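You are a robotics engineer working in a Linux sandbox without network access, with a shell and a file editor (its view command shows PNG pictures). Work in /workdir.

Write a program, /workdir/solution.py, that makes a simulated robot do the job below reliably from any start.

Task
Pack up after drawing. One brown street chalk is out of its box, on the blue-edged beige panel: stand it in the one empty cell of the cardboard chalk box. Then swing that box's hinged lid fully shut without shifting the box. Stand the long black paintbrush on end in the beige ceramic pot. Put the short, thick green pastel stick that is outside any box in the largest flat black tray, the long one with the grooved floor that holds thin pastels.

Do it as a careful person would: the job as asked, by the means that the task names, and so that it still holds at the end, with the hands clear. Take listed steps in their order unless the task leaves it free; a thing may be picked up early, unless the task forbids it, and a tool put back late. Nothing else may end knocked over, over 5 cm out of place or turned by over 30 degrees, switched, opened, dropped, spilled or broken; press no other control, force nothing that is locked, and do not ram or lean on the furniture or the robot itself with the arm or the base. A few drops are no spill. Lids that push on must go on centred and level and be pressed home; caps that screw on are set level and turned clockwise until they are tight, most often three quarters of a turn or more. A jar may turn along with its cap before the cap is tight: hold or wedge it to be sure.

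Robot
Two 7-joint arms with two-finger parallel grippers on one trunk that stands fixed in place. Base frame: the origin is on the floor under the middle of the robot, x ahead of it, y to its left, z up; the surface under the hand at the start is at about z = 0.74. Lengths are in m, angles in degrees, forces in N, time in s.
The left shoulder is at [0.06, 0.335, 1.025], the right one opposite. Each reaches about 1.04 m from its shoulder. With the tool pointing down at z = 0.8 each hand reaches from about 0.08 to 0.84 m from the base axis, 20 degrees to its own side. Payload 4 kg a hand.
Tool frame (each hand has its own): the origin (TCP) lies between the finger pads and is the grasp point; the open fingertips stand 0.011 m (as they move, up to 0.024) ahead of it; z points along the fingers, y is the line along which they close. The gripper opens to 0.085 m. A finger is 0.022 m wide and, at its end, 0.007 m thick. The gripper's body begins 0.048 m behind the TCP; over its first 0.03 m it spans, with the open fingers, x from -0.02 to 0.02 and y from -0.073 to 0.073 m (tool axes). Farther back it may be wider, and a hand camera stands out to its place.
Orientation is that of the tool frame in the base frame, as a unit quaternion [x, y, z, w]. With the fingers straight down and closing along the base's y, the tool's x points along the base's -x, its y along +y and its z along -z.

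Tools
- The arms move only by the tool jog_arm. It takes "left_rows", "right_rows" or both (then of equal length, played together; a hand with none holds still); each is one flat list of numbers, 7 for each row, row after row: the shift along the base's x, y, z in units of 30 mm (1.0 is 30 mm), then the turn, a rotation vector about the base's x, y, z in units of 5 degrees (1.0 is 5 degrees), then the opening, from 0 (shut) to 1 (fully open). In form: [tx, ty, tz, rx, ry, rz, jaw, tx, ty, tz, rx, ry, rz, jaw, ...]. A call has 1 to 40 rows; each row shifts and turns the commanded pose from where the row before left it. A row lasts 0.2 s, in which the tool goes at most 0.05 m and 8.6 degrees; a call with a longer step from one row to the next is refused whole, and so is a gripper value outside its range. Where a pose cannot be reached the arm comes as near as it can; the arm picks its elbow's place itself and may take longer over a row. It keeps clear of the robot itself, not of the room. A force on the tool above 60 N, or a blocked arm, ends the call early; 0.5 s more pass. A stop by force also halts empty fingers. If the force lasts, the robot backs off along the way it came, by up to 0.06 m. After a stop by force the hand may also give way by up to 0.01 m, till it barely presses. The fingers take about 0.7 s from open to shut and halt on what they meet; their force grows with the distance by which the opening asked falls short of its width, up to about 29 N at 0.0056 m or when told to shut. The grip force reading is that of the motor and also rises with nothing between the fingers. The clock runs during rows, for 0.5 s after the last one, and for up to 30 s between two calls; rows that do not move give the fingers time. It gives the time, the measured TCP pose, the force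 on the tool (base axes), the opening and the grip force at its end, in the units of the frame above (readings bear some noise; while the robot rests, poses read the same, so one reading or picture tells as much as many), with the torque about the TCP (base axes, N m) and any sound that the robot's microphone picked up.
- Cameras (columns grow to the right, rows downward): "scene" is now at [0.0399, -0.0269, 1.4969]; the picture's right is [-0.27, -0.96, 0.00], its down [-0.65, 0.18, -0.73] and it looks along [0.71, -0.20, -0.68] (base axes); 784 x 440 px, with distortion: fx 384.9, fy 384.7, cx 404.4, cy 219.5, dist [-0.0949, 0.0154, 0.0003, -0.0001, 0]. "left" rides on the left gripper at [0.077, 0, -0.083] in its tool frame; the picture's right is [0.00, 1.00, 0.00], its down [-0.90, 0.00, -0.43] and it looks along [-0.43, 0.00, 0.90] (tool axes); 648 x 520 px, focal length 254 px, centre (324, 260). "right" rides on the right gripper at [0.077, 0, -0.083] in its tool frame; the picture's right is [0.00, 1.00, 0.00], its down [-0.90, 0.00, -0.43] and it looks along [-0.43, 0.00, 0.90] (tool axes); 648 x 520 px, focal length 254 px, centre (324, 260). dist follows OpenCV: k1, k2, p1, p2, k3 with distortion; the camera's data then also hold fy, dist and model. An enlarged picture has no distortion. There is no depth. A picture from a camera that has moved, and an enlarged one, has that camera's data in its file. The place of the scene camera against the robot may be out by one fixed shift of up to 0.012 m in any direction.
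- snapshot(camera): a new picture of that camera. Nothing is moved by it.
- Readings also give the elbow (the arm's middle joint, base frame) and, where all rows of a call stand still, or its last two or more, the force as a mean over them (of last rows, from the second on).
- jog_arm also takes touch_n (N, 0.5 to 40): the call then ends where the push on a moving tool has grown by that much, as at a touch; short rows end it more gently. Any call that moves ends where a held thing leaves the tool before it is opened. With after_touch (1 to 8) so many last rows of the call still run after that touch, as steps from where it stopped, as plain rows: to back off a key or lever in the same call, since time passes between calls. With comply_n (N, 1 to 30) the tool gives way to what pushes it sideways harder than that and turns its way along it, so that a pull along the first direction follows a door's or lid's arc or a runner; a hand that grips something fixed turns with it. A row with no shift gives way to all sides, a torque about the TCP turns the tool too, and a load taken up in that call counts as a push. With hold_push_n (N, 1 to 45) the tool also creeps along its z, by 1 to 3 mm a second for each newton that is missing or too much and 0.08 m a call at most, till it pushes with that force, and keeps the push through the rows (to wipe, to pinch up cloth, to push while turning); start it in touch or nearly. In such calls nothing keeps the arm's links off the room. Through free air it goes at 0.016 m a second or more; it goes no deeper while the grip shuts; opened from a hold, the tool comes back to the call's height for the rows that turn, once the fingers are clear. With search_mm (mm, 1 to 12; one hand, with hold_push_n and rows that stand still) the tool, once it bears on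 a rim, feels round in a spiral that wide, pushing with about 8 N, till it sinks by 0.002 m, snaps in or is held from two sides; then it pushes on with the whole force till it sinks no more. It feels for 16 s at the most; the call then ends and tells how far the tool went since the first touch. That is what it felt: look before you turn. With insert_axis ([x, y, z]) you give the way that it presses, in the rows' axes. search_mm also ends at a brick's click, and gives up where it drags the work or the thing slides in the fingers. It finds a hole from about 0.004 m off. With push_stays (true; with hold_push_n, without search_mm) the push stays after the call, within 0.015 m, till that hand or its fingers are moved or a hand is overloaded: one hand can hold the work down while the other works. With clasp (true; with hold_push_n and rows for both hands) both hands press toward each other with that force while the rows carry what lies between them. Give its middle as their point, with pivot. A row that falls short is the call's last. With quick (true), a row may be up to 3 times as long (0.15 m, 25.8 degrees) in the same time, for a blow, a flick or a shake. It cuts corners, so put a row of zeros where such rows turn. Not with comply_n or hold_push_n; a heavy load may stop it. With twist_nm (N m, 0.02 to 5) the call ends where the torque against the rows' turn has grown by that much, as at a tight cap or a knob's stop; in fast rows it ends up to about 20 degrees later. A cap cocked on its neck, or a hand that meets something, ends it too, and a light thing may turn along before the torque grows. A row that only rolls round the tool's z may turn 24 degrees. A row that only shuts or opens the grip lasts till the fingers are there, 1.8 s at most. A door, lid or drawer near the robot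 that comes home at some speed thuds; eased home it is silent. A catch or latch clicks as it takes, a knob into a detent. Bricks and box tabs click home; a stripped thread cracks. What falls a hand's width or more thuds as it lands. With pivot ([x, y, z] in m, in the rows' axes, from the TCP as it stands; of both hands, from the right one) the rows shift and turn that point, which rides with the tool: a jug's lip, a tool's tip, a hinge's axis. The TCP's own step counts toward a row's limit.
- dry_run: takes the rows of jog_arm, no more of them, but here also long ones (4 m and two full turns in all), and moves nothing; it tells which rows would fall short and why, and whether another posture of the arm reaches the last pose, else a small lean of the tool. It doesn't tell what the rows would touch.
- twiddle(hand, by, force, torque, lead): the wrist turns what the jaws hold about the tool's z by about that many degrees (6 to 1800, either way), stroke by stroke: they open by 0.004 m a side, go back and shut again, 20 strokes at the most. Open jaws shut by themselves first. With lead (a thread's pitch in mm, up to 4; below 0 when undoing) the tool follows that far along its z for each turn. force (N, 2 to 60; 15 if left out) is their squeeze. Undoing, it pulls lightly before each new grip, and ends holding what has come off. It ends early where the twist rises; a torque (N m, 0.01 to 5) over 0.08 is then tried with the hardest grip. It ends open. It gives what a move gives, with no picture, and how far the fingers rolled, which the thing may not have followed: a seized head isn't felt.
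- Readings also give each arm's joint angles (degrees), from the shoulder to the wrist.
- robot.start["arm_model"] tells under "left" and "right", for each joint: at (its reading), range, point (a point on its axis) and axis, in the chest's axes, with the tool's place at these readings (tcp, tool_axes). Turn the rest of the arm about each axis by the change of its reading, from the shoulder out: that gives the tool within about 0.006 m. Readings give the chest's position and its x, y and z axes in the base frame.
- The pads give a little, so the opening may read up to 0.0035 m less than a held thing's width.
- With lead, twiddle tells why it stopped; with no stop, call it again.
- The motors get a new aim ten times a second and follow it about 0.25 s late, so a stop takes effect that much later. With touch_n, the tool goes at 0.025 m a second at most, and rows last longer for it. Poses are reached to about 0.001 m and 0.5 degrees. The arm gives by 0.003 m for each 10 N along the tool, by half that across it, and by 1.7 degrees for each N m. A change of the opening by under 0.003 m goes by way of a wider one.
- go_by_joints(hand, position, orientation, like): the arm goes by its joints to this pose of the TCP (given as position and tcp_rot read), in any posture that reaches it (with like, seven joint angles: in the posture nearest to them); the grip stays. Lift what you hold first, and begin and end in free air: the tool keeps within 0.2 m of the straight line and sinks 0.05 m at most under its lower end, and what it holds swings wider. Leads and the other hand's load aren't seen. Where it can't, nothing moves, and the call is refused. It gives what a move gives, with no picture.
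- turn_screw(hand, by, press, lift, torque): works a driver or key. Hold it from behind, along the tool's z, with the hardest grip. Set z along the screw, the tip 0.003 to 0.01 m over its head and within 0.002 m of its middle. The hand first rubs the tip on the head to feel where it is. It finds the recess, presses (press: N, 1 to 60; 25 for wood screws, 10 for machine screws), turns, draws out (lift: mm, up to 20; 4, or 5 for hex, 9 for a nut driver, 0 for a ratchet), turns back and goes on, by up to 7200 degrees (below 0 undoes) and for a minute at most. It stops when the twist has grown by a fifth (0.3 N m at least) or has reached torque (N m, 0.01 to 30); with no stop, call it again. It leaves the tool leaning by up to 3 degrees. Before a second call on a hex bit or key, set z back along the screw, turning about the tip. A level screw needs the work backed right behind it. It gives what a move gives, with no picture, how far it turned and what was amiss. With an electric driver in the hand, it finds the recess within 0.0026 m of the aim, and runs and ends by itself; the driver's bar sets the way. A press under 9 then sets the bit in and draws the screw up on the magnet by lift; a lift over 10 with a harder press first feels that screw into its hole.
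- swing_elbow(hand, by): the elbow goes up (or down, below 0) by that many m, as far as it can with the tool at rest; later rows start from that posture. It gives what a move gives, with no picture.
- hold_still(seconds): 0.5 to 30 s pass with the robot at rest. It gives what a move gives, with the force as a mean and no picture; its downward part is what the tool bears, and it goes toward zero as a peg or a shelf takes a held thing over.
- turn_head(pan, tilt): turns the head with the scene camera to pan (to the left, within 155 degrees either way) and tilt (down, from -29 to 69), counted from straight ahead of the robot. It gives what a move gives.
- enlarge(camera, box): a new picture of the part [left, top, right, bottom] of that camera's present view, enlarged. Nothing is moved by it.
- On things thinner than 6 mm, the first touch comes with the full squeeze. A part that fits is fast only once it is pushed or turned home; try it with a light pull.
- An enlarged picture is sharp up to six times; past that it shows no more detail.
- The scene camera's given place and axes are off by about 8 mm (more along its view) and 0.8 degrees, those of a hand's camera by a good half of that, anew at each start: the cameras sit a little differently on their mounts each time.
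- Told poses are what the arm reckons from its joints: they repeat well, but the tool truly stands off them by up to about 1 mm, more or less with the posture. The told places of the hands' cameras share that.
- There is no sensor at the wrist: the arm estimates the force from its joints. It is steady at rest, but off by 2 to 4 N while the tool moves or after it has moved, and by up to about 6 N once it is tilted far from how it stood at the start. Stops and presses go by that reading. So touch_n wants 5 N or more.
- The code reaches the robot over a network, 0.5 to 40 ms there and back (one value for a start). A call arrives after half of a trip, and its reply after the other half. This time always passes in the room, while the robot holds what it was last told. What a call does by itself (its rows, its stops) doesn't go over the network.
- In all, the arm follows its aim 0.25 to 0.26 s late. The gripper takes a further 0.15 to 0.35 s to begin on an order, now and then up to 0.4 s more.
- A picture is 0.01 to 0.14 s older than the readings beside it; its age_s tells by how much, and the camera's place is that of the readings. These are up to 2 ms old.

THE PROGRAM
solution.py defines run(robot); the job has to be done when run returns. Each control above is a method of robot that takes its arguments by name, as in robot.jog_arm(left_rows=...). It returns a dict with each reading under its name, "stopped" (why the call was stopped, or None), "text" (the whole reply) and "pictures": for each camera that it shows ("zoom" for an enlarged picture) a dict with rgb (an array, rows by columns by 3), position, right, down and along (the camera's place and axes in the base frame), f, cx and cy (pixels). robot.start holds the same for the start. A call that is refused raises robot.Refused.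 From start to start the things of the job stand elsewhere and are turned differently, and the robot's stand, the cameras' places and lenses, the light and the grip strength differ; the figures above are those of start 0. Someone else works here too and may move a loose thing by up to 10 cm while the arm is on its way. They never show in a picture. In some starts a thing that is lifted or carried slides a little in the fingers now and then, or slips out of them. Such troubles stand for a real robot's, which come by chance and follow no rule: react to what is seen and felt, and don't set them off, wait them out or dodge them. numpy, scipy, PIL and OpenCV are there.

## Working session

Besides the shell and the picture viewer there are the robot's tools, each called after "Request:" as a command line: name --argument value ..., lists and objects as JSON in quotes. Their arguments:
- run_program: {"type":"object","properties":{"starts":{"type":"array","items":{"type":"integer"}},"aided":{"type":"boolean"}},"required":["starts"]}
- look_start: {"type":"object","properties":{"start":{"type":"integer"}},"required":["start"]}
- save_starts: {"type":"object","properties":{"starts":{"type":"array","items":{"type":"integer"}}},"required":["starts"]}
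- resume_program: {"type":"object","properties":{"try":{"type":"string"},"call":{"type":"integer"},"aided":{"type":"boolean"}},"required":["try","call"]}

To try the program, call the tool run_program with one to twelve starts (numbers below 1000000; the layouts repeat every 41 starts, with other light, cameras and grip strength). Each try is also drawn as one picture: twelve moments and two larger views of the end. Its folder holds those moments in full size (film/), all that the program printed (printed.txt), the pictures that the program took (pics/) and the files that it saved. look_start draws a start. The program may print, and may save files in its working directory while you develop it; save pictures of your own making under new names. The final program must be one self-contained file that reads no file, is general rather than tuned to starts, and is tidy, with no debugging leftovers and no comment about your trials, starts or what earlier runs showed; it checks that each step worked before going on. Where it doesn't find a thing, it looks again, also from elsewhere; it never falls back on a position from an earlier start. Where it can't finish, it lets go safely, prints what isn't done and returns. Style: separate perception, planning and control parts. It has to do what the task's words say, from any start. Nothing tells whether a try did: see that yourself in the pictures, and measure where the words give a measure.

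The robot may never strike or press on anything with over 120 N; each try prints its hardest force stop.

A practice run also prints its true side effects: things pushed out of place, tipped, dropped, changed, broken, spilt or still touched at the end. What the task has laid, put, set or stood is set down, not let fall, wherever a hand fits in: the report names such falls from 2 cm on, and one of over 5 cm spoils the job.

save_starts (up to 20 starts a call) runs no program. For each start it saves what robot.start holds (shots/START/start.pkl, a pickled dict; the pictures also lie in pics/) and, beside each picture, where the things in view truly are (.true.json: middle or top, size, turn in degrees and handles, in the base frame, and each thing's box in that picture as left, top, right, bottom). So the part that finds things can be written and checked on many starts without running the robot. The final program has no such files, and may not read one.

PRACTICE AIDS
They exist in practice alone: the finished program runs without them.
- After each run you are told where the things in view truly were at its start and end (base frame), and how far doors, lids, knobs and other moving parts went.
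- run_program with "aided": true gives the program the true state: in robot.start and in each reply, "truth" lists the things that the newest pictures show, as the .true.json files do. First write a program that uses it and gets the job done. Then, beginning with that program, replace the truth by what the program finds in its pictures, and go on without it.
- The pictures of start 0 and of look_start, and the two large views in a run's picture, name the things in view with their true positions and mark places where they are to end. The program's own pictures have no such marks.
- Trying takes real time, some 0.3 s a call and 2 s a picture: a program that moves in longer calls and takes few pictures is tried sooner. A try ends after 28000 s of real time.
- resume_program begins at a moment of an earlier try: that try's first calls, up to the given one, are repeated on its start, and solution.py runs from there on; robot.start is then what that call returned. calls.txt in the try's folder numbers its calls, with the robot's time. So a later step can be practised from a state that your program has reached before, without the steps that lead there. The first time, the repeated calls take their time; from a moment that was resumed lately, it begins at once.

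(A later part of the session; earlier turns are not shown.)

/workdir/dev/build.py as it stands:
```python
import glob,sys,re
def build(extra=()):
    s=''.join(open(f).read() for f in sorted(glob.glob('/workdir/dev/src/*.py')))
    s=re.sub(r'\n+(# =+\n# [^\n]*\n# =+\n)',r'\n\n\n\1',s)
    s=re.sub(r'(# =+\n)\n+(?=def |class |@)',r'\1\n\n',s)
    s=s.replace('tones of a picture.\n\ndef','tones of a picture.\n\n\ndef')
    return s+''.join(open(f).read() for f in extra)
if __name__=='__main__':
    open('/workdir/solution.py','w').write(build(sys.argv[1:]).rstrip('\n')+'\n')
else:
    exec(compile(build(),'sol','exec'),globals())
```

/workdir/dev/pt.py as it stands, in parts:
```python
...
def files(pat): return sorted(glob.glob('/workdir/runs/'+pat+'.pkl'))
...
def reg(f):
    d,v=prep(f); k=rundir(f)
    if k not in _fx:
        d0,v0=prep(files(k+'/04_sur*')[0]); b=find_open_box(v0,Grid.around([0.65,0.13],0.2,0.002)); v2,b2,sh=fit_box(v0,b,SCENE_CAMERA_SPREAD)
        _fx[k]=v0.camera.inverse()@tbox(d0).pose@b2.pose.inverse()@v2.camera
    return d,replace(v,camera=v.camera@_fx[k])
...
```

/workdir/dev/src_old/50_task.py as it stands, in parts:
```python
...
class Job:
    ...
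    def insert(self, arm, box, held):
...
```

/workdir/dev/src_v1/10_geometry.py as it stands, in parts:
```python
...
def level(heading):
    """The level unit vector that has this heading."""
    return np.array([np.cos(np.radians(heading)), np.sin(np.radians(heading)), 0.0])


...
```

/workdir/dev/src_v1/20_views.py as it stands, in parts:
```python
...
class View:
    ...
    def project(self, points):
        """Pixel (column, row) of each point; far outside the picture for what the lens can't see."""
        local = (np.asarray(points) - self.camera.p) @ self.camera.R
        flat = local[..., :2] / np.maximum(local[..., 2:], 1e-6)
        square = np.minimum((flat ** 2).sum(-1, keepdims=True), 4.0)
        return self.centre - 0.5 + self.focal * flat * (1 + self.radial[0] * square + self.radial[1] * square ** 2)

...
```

View /tmp/m.png

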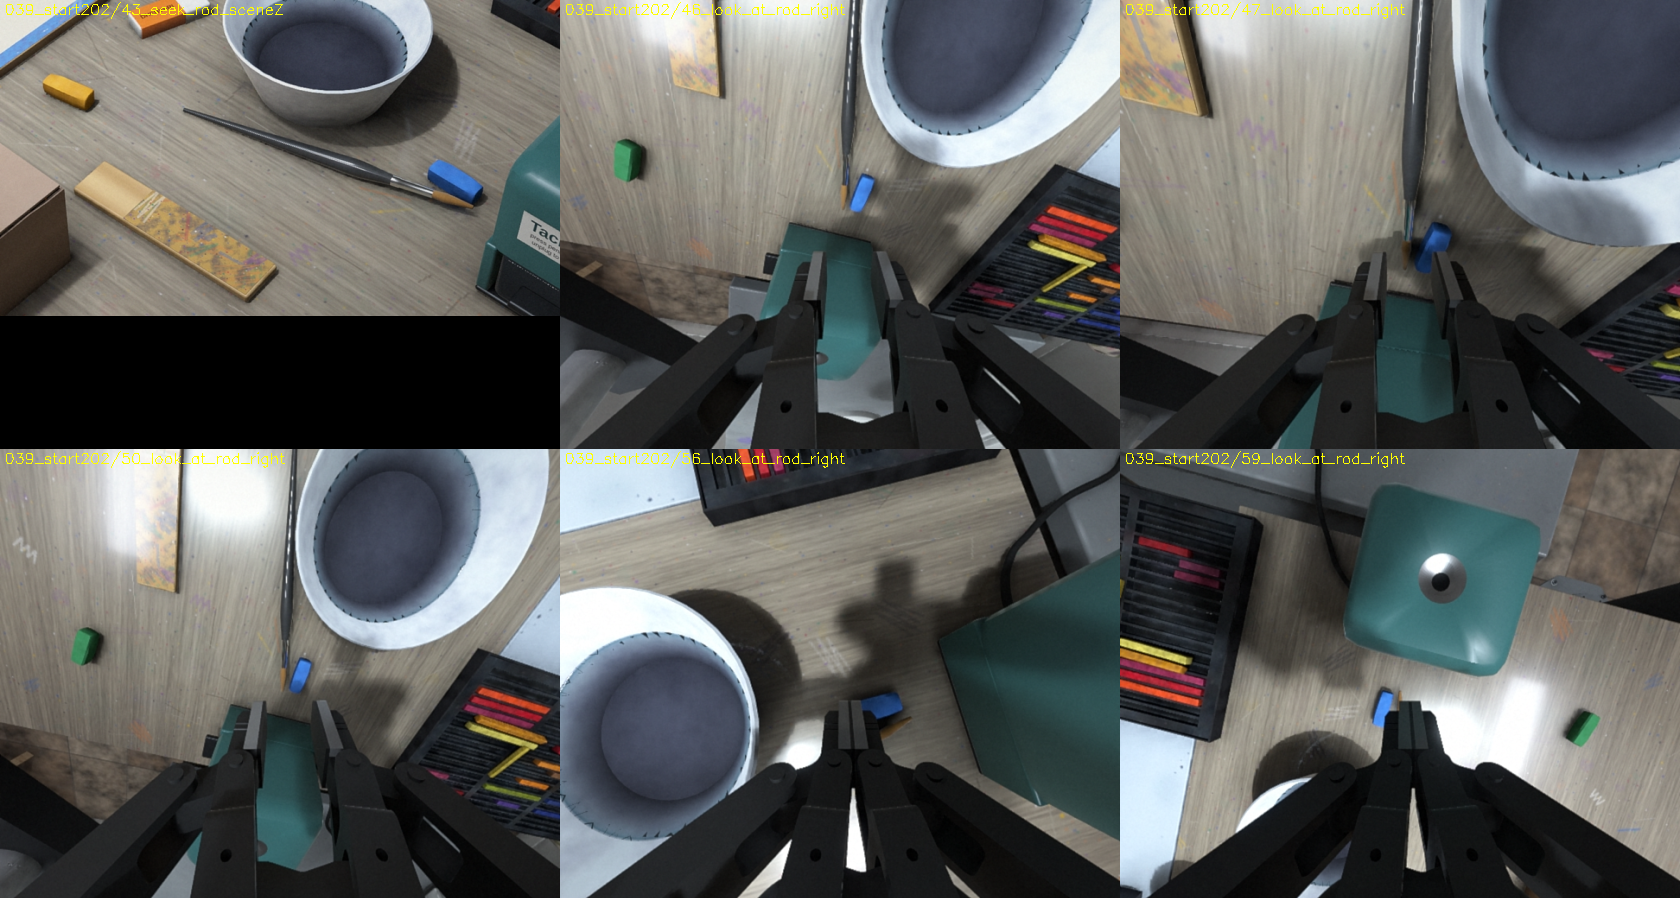

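```bash
cd /workdir/dev; cat src/23_rods.py; sed -n 1,60p src/24_desk.py; sed -n '/c127 p46/,/c137 p48/p' ../runs/039_start202/log.txt | sed 's/  */ /g' | cut -c1-120 | head -24; cat plantest.py | head -30
```

```text
# ======================================================================================
# Perception: things that lie flat
# ======================================================================================

def peaks(score, grid, spacing, least):
    """The (row, column) of the score's highest peaks above `least`, best first and `spacing` apart."""
    score = score.astype(np.float32)
    while score.max() > least:
        row, column = np.unravel_index(score.argmax(), score.shape)
        yield row, column
        cv2.circle(score, (int(column), int(row)), round(spacing / grid.cell), float(least), -1)


def match_stencil(layers, grid, headings):
    """How well a stencil fits at each cell of the grid, and at which of the headings.

    Each layer is a flat image with its strips (weight, start, end, inner, outer): a strip runs from start to end
    along the stencil, from inner to outer on both sides of it, and adds the image's mean there times its weight.
    The layers' scores are multiplied, so all of them have to fit.
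    """
    reach = max(np.hypot(max(-start, end), outer) for _, strips in layers for _, start, end, _, outer in strips)
    ticks = np.arange(-int(reach / grid.cell) - 1, int(reach / grid.cell) + 2) * grid.cell

    def within(values, low, high):
        return np.clip(np.minimum(values - low, high - values) / grid.cell + 0.5, 0, 1)

    best, best_heading = np.full(grid.shape, -np.inf), np.zeros(grid.shape)
    for heading in headings:
        cos, sin, _ = level(heading)
        along, across = cos * ticks + sin * ticks[:, None], abs(cos * ticks[:, None] - sin * ticks)
        score = 1.0
        for image, strips in layers:
            shapes = [(weight, within(along, start, end) * within(across, inner or -1.0, outer))
                      for weight, start, end, inner, outer in strips]
            kernel = sum(weight * shape / shape.sum() for weight, shape in shapes).astype(np.float32)
            response = cv2.filter2D(image.astype(np.float32), -1, kernel, borderType=cv2.BORDER_CONSTANT)
            score = score * np.maximum(response, 0)
        best_heading[score > best] = heading
        best = np.maximum(best, score)
    return best, best_heading


def patch_layers(body, clear, length, width, gap):
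    """A stencil for a patch of `body` that has `clear` beside it and beyond its ends."""
    end, side, border = length / 2, width / 2, gap + 0.007
    return [(body, [(1.0, -end, end, 0, side)]),
            (clear, [(1.0, -end, end, side + gap, side + border)]),
            (clear, [(0.5, end + gap, end + border, 0, side), (0.5, -end - border, -end - gap, 0, side)])]


def chalk_layers(view, grid, floor):
    tones = view.tones(view.flat(grid, floor + CHALK_RADIUS))
    brown = chalk_brown(*tones)
    return patch_layers(brown, ~brown * (0.6 + 0.4 * plain_ground(*tones)), CHALK_LENGTH, 2 * CHALK_RADIUS, 0.003)


def stick_layers(view, grid, floor):
    """Where the stick's outline at its top overlaps that at its foot, there is its footprint."""
    green = np.logical_and(*(view.painted(grid, floor + share * STICK_RADIUS, pastel_green) for share in (0.2, 1.8)))
    return patch_layers(green, ~green, STICK_LENGTH, 2 * STICK_RADIUS, 0.001)


def brush_layers(view, grid, floor):
    """The handle is a thin dark line on plain ground, with tan bristles a little beyond its thick end."""
    colours = view.flat(grid, floor + BRUSH_RADIUS - 0.001)
    light, red, blue = view.tones(colours)
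    ground = view.tones(cv2.morphologyEx(colours, cv2.MORPH_CLOSE, grid.disc(0.011)))
    tan = np.clip((red - blue) / 0.6, 0, 1)
    dark = np.clip((ground[0] - light) / 0.5, 0, 1) * plain_ground(*ground) * (1 - tan)
    thin_end = [(1.0, -0.108, -0.03, 0, 0.002), (-1.0, -0.108, -0.03, 0.009, 0.015), (-0.3, -0.125, -0.11, 0, 0.002)]
    thick_part = [(1.0, -0.03, 0.05, 0, 0.004), (-1.0, -0.03, 0.05, 0.012, 0.018)]
    bristles = [(1.0, 0.081, 0.106, 0, 0.002), (-0.4, 0.081, 0.106, 0.006, 0.01), (-0.6, 0.055, 0.079, 0, 0.002)]
    return [(dark, thin_end), (dark, thick_part), (tan, bristles)]


@dataclass
class Kind:
    """A kind of rod, and how it looks when it lies flat."""
    name: str
    length: float
    radius: float
    layers: object
    least_score: float

    @property
    def heading_step(self):
        return min(np.degrees(0.012 / self.length), 10)

    def lying(self, place, heading, floor):
        return Rod(np.r_[place[:2], floor + self.radius], level(heading), self.length, self.radius)


CHALK = Kind("chalk", CHALK_LENGTH, CHALK_RADIUS, chalk_layers, 0.4)
BRUSH = Kind("brush", BRUSH_LENGTH, BRUSH_RADIUS, brush_layers, 0.2)
STICK = Kind("stick", STICK_LENGTH, STICK_RADIUS, stick_layers, 0.4)


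def lying_candidates(view, kind, grid, floor, allowed=True):
    """Rough guesses at a rod of this kind that lies on allowed cells of the grid, the likeliest first."""
    score, headings = match_stencil(kind.layers(view, grid, floor)[:2], grid, np.arange(0, 180, kind.heading_step))
    return [kind.lying(grid.point(column, row, floor), headings[row, column], floor)
            for row, column in itertools.islice(peaks(score * allowed, grid, kind.length / 2, kind.least_score / 2), 4)]


def measure_lying(view, kind, guess, within=np.inf):
    """The rod near a rough guess, or None if the picture shows no such thing there."""
    floor = guess.foot_z
    grid = Grid.around(guess.centre, 0.8 * kind.length + 0.02, 0.0004 + kind.length / 300)
    headings = heading_of(guess.axis) + np.linspace(-1, 1, 11) * kind.heading_step
    if kind is BRUSH:
        headings = np.r_[headings, headings + 180]
    score, headings = match_stencil(kind.layers(view, grid, floor), grid, headings)
    near = np.linalg.norm(grid.points(guess.centre[2]) - guess.centre, axis=-1) < within
    for row, column in peaks(score * near, grid, kind.length, kind.least_score):
        return kind.lying(grid.point(column, row, floor), headings[row, column], floor)
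    return None


def brush_end_shows(view, brush):
    """Whether the handle or the bristles are seen where they should be; the hand may hide the rest."""
    ends = (replace(BRUSH, layers=lambda *place, end=end: [brush_layers(*place)[end]], least_score=0.35)
            for end in (0, -1))
    return any(measure_lying(view, end, brush, 0.012) for end in ends)


def measure_held_brush(view, tool, held):
    """The brush in the tool's frame, turned between the pads as its tapered end shows; None if that isn't seen.

    The right turn has upright edges along both sides of the handle, and none near its line past the end.
    """
    millimetre = 0.001 / view.pixel_size(tool.apply(held.at(BRUSH_FOOT)))
    image = np.sqrt(view.rgb + np.float32(8))
    sharp, soft = (cv2.GaussianBlur(image, (0, 0), blur * millimetre) for blur in (0.3, 1.2))
    across, down = ((np.gradient(sharp - soft, axis=axis) ** 2).mean(2) * millimetre ** 2 for axis in (1, 0))
    upright = across / (across + 2 * down + 0.2 ** 2)
    nearby = cv2.blur(upright, (round(7 * millimetre), 1))
    pivot = held.at(-held.centre[0] / held.axis[0])
    turns = [turn([0, pitch, yaw]) for pitch in np.arange(-30, 30, 0.4) for yaw in np.arange(-2, 2, 0.1)]
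    palm_row = view.project(tool.apply(PALM_EDGE))[1]

    def mean_along(image, start, end, side):
        stations = np.arange(start, end, 0.002)
        line = held.at(BRUSH_FOOT + stations) + np.outer(side * (0.0011 + 0.037 * stations), [0, 1, 0])
        pixels = view.project(tool.apply((line - pivot) @ np.transpose(turns, (0, 2, 1)) + pivot))
        return np.where(pixels[..., 1] < palm_row, sample_pixels(image, pixels), 0.25).mean(1)

    ending = mean_along(nearby, 0, 0.016, 0) - mean_along(nearby, -0.016, -0.001, 0)
    sides = (mean_along(upright, 0, 0.06, 1) + mean_along(upright, 0, 0.06, -1)) / 2
    R = turns[(ending + sides).argmax()]
    return held.carried(Pose(pivot - R @ pivot, R)) if (ending + sides).max() > 1.0 else None


def measure_chalk(view, guess):
    """Fits the lying chalk's silhouette from close by; its size in the picture tells what it lies on."""
    seen, share = fit_chalk([view], guess, [0.01] * 3 + [0.01, 0.01, 6], (0.005, 0.003, 0.002, 0.0012, 0.001))
    if share < 0.5:
        return None
    return CHALK.lying(seen.centre, heading_of(seen.axis), min((DESK_Z, PANEL_Z), key=lambda z: abs(seen.foot_z - z)))


# ======================================================================================
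# Perception: the desk and what stands on it
# ======================================================================================

DESK_GRID = Grid.over(*WORK_AREA, 0.002)


def largest_blob(mask):
    labels, _ = ndimage.label(mask)
    return labels == 1 + np.bincount(labels.ravel(), minlength=2)[1:].argmax()


def convex_cover(mask):
    cover = np.zeros(mask.shape, np.uint8)
    if mask.any():
        cv2.fillConvexPoly(cover, cv2.convexHull(cv2.findNonZero(mask.astype(np.uint8))), 1)
    return cover > 0


def room_in(mask, grid):
    """How far each cell of a mask is from the nearest cell outside it."""
    return ndimage.distance_transform_edt(np.pad(mask, 1))[1:-1, 1:-1] * grid.cell


def share_around(mask, grid, reach):
    return cv2.GaussianBlur(mask.astype(np.float32), (0, 0), reach / grid.cell)


def bare_desk(view):
    """The cells of the desk grid where the wood is seen, or only a stain on it."""
    wood = cv2.medianBlur(view.painted(DESK_GRID, DESK_Z, desk_wood).astype(np.uint8), 5) > 0
    labels, _ = ndimage.label(~wood)
    stain = np.bincount(labels.ravel())[labels] * DESK_GRID.cell ** 2 < 0.015 ** 2
    return (wood | stain) & convex_cover(largest_blob(wood))


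def open_ground(view):
    """The cells of the desk grid round which most of what is seen is the bare desk or the panel."""
    plain = view.painted(DESK_GRID, DESK_Z, plain_ground) & convex_cover(bare_desk(view))
    return share_around(plain, DESK_GRID, 0.02) > 0.4


def floor_under(view, point):
    """The desk's height if there is wood round the point, else the panel's."""
    return DESK_Z if view.painted(Grid.around(point, 0.045, 0.002), DESK_Z, desk_wood).mean() > 0.4 else PANEL_Z


def beside_box(view, box, grid, z):
    """The cells of the grid that the box and its lid don't hide."""
    if box is None:
        return np.ones(grid.shape, bool)
    corners = box.corners(0.004)
    lid = box.lid_point(np.array([-0.52, 0.52]) * BOX_WIDTH, LID_LENGTH, box.lid_angle)
    outline = view.project(np.vstack([corners, corners - UP * (BOX_RIM_Z - DESK_Z), lid]))
    free = np.ones(view.rgb.shape[:2], np.uint8)
    cv2.fillConvexPoly(free, cv2.convexHull(np.rint(np.clip(outline, -3000, 3000)).astype(np.int32)), 0)
    return view.sample(grid.points(z), free) > 0


def find_pot(view, grid):
[270 c127 p46] pot_near -> [ 0.988 -0.124 0.835] 
[270 c127 p46] measure_pot -> None 
[270 c127 p46] plan_transfer -> None 
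[270 c127 p46] plan_transfer -> Grasp(0,80,False,0.075) j[ 13. 46. -5. 37. 11. 104. 47.] goal[ 0.4325 -0.0959 0.7656] 
[282 c133 p46] TRUE hard pastel [0.779, -0.444, 0.751] -45.0 0 
[282 c133 p47] measure_lying -> None 
[282 c133 p47] measure_lying -> None 
[282 c133 p47] measure_lying -> None 
[282 c133 p47] measure_lying -> None 
[282 c133 p47] measure_lying -> Rod([ 0.7145 -0.1473 0.746 ] h-120.0 t0.0) 
[282 c133 p47] look_at_rod -> Rod([ 0.7133 -0.1451 0.746 ] h-118.1 t0.0) cpu5
[289 c136 p48] measure_lying -> None 
[289 c136 p48] measure_lying -> None 
[289 c136 p48] measure_lying -> None 
[289 c136 p48] measure_lying -> Rod([ 0.7123 -0.1496 0.746 ] h-119.4 t0.0) 
[289 c136 p48] look_at_rod -> Rod([ 0.7133 -0.1451 0.746 ] h-118.1 t0.0) cpu4
[295 c137 p48] STOP stopped in row 7 (right hand): the force on the tool changed by as much as was asked; the commanded 
import sys,time; sys.path.insert(0,'/workdir/dev')
from pt import *
def world(s):
    d=shot(s); T=d['T']; sh=d['sh']; st=d['state']
    chest=Pose(np.array(st['chest position']),np.array(st['chest axes']).T)
    L,R=(Chain(st['arm_model'][h],chest) for h in('left','right'))
    sc=Scene(box=Box(Pose(np.array([0.6505,0.1275,0])+sh,turn(UP*-135)),101,(1,0)),pot=np.r_[T['pencil pot']['centre'][:2],POT_RIM_Z],bowl=np.array([0.799,-0.156,0.8])+sh,sharpener=np.array([0.601,-0.297,0.86])+sh,
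      tray_spot=TraySpot(np.array([0.824,-0.425,0.752])+sh,0.034,135))
    global CL
    try: CL
    except NameError:
        d4,v4=reg(files('013_start4/03_sur*')[0]); CL=~bare_desk(v4)
        for n in('brush','stick'):
            r=trod(d4,n); P=DESK_GRID.points(r.centre[2]); al=np.clip((P-r.centre)@r.axis,-r.length/2,r.length/2); CL&=np.linalg.norm(P-r.at(al),axis=-1)>0.03
    sc.clutter=ndimage.shift(CL,(sh[1]/0.002,sh[0]/0.002),order=0,cval=True)
    rods={n:trod(d,n) for n in('chalk','brush','stick')}
    return L,R,sc,rods,st
def swingcheck(ch,a,b):
    fr=[ch.frames(j) for j in np.linspace(a,b,15)]; H=hand_points(0.05)
    a,b=max(abs(f[1][3,1]) for f in fr),min(f[0].apply(H)[:,2].min() for f in fr); return "" if a<0.5 and b>0.96 else f"SWING {a:.2f} {b:.2f}"
def desc(t,ch): 
    if t is None: return 'NONE'
    return f"({t.grasp.skew},{t.grasp.dip},{int(t.grasp.camera_up)},{t.grasp.station:.3f},{t.grasp.spare}) h{heading_of(t.goal.R[:,2]):.0f} d{angle_between(t.goal.R[:,2],UP)-90:.0f} r{ch.reach(t.goal):.3f} {swingcheck(ch,ch.postures(parking_pose(ch))[0],t.entry_joints)}"
def fetch(ch,other,sc,rod,grasps,goals,pl=0):
    rt=Router(ch,Relief(sc.box,sc.columns())); t0=time.time()
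    t=plan_transfer(rt,sc,rod,grasps(rod),goals,pl); out=desc(t,ch)
    if t is None:
        rests=desk_rests(sc,rt,rod,min(grasps(rod),key=lambda g:g.cost))
        for sl,c in itertools.product((False,True),(ch,other)):
            t=plan_transfer(Router(c,rt.relief,sl),sc,rod,fetching_grasps(rod),lambda g,r:lay_down_poses(g,r,rests))
```

```bash
cd /workdir/dev; cat pt.py | head -30; sed -n 60,127p src/24_desk.py | grep -n -A14 "def find_bowl"; cat > /tmp/bw.py <<'E'
import sys; sys.path.insert(0,'/workdir/dev')
from pt import *
d,v=reg(files('039_start202/43_*')[0])
im=v.rgb.copy()
for z,r in((.74,.053),(.77,.0645),(.8,.076)):
    P=np.array([[.799,-.155,z]])+r*np.array([level(h) for h in range(0,360,6)])
    for p in v.project(P): cv2.circle(im,tuple(np.rint(p).astype(int).tolist()),1,(255,0,0),-1)
cv2.imwrite('/tmp/m.png',cv2.resize(im[:220,250:700,::-1],None,fx=2,fy=2))
E
python3 /tmp/bw.py
```

```text
import sys,glob,time; sys.path.insert(0,'/workdir/dev')
import build as B; build=B; globals().update({k:v for k,v in vars(build).items() if not k.startswith('__')})
from pk import rd; from mont import mont,save
np.set_printoptions(suppress=True,precision=4,linewidth=200)
def tbox(d):
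    e=d['T']['empty cell of the chalk box']; b=Box(Pose(np.zeros(3),turn(UP*e['yaw'])),d['T']['chalk box lid']['now'],(1,0))
    c=np.array(e['top']); nom=np.array([0.6412,0.1780,0])+np.round(d['sh']/0.0177)*0.01768*[1,1,0]
    if np.linalg.norm((c-nom)[:2])<0.0012: c=nom
    b.pose.p=(c-b.cell_point(0))*[1,1,0]; return b
def tool(d,side): return Pose(np.array(d['state'][side+'_position']),Rotation.from_quat(d['state'][side+'_tcp_rot']).as_matrix())
def dots(im,pix,col,k=1,r=1.2):
    for u,v in pix:
        if abs(u)<5000 and abs(v)<5000: cv2.circle(im,(int(round(((u+.5)*k-.5)*16)),int(round(((v+.5)*k-.5)*16))),int(r*16),col,-1,cv2.LINE_AA,4)
def big(v,k): return cv2.resize(v.rgb,None,fx=k,fy=k,interpolation=cv2.INTER_CUBIC)
def files(pat): return sorted(glob.glob('/workdir/runs/'+pat+'.pkl'))
from tab import truth
from mont import load
def shot(s,cam='scene'):
    st=load(s); T=truth(s); sh=np.array(T['chalk box lid']['pivot'])-[0.691,0.0865,0.816]; sh[2]=0
    return dict(pic=st['pictures'][cam],T=T,now=T,sh=sh,state=st)
def trod(d,name):
    n,L,r={'chalk':('street chalk',CHALK_LENGTH,CHALK_RADIUS),'brush':('bristle brush',.22,.006),'stick':('soft half stick',.038,.007)}[name]
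    t=d['T'][n]; c=np.array(t['centre']); c[2]=t['foot_top_z'][0]+r
    return Rod(c,level(t['yaw']),L,r)
def short(f): return f.split('runs/')[1][:-4].replace('start','s')
PD=DESK_GRID.points(DESK_Z)[::5,::5].reshape(-1,3)
def off_box(view,box,grid,z):
    pts=np.vstack([box.corners(0.004),box.corners(0.004)*[1,1,0]+UP*DESK_Z,box.lid_point(np.array([-.078,.078]),LID_LENGTH,box.lid_angle)])
    hull=cv2.convexHull(view.project(pts).astype(np.float32)); m=np.ones(view.rgb.shape[:2],np.uint8); cv2.fillConvexPoly(m,np.rint(hull).astype(np.int32),0)
    return view.sample(grid.points(z),m)>0
22:def find_bowl(view):
23-    """The middle of the water bowl's rim, or None."""
24-    rings = ring_response(edge_field(view.flat(DESK_GRID, BOWL_RIM_Z)), BOWL_RADIUS / DESK_GRID.cell)
25-    return best_place(rings, DESK_GRID, BOWL_RIM_Z, 0.58)
26-
27-
28-def find_sharpener(view):
29-    """The middle of the sharpener, or None. Where its outlines at its foot and at its top overlap, there it stands."""
30-    outlines = (view.painted(DESK_GRID, z, sharpener_teal) for z in (DESK_Z + 0.01, SHARPENER_TOP_Z - 0.007))
31-    masks = [cv2.morphologyEx(mask.astype(np.uint8), cv2.MORPH_OPEN, DESK_GRID.disc(0.002)) for mask in outlines]
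32-    footprint = np.logical_and(*(convex_cover(largest_blob(mask)) for mask in masks))
33-    if footprint.sum() * DESK_GRID.cell ** 2 < 0.025 ** 2:
34-        return None
35-    return DESK_GRID.points(SHARPENER_TOP_Z)[footprint].mean(0)
36-
```

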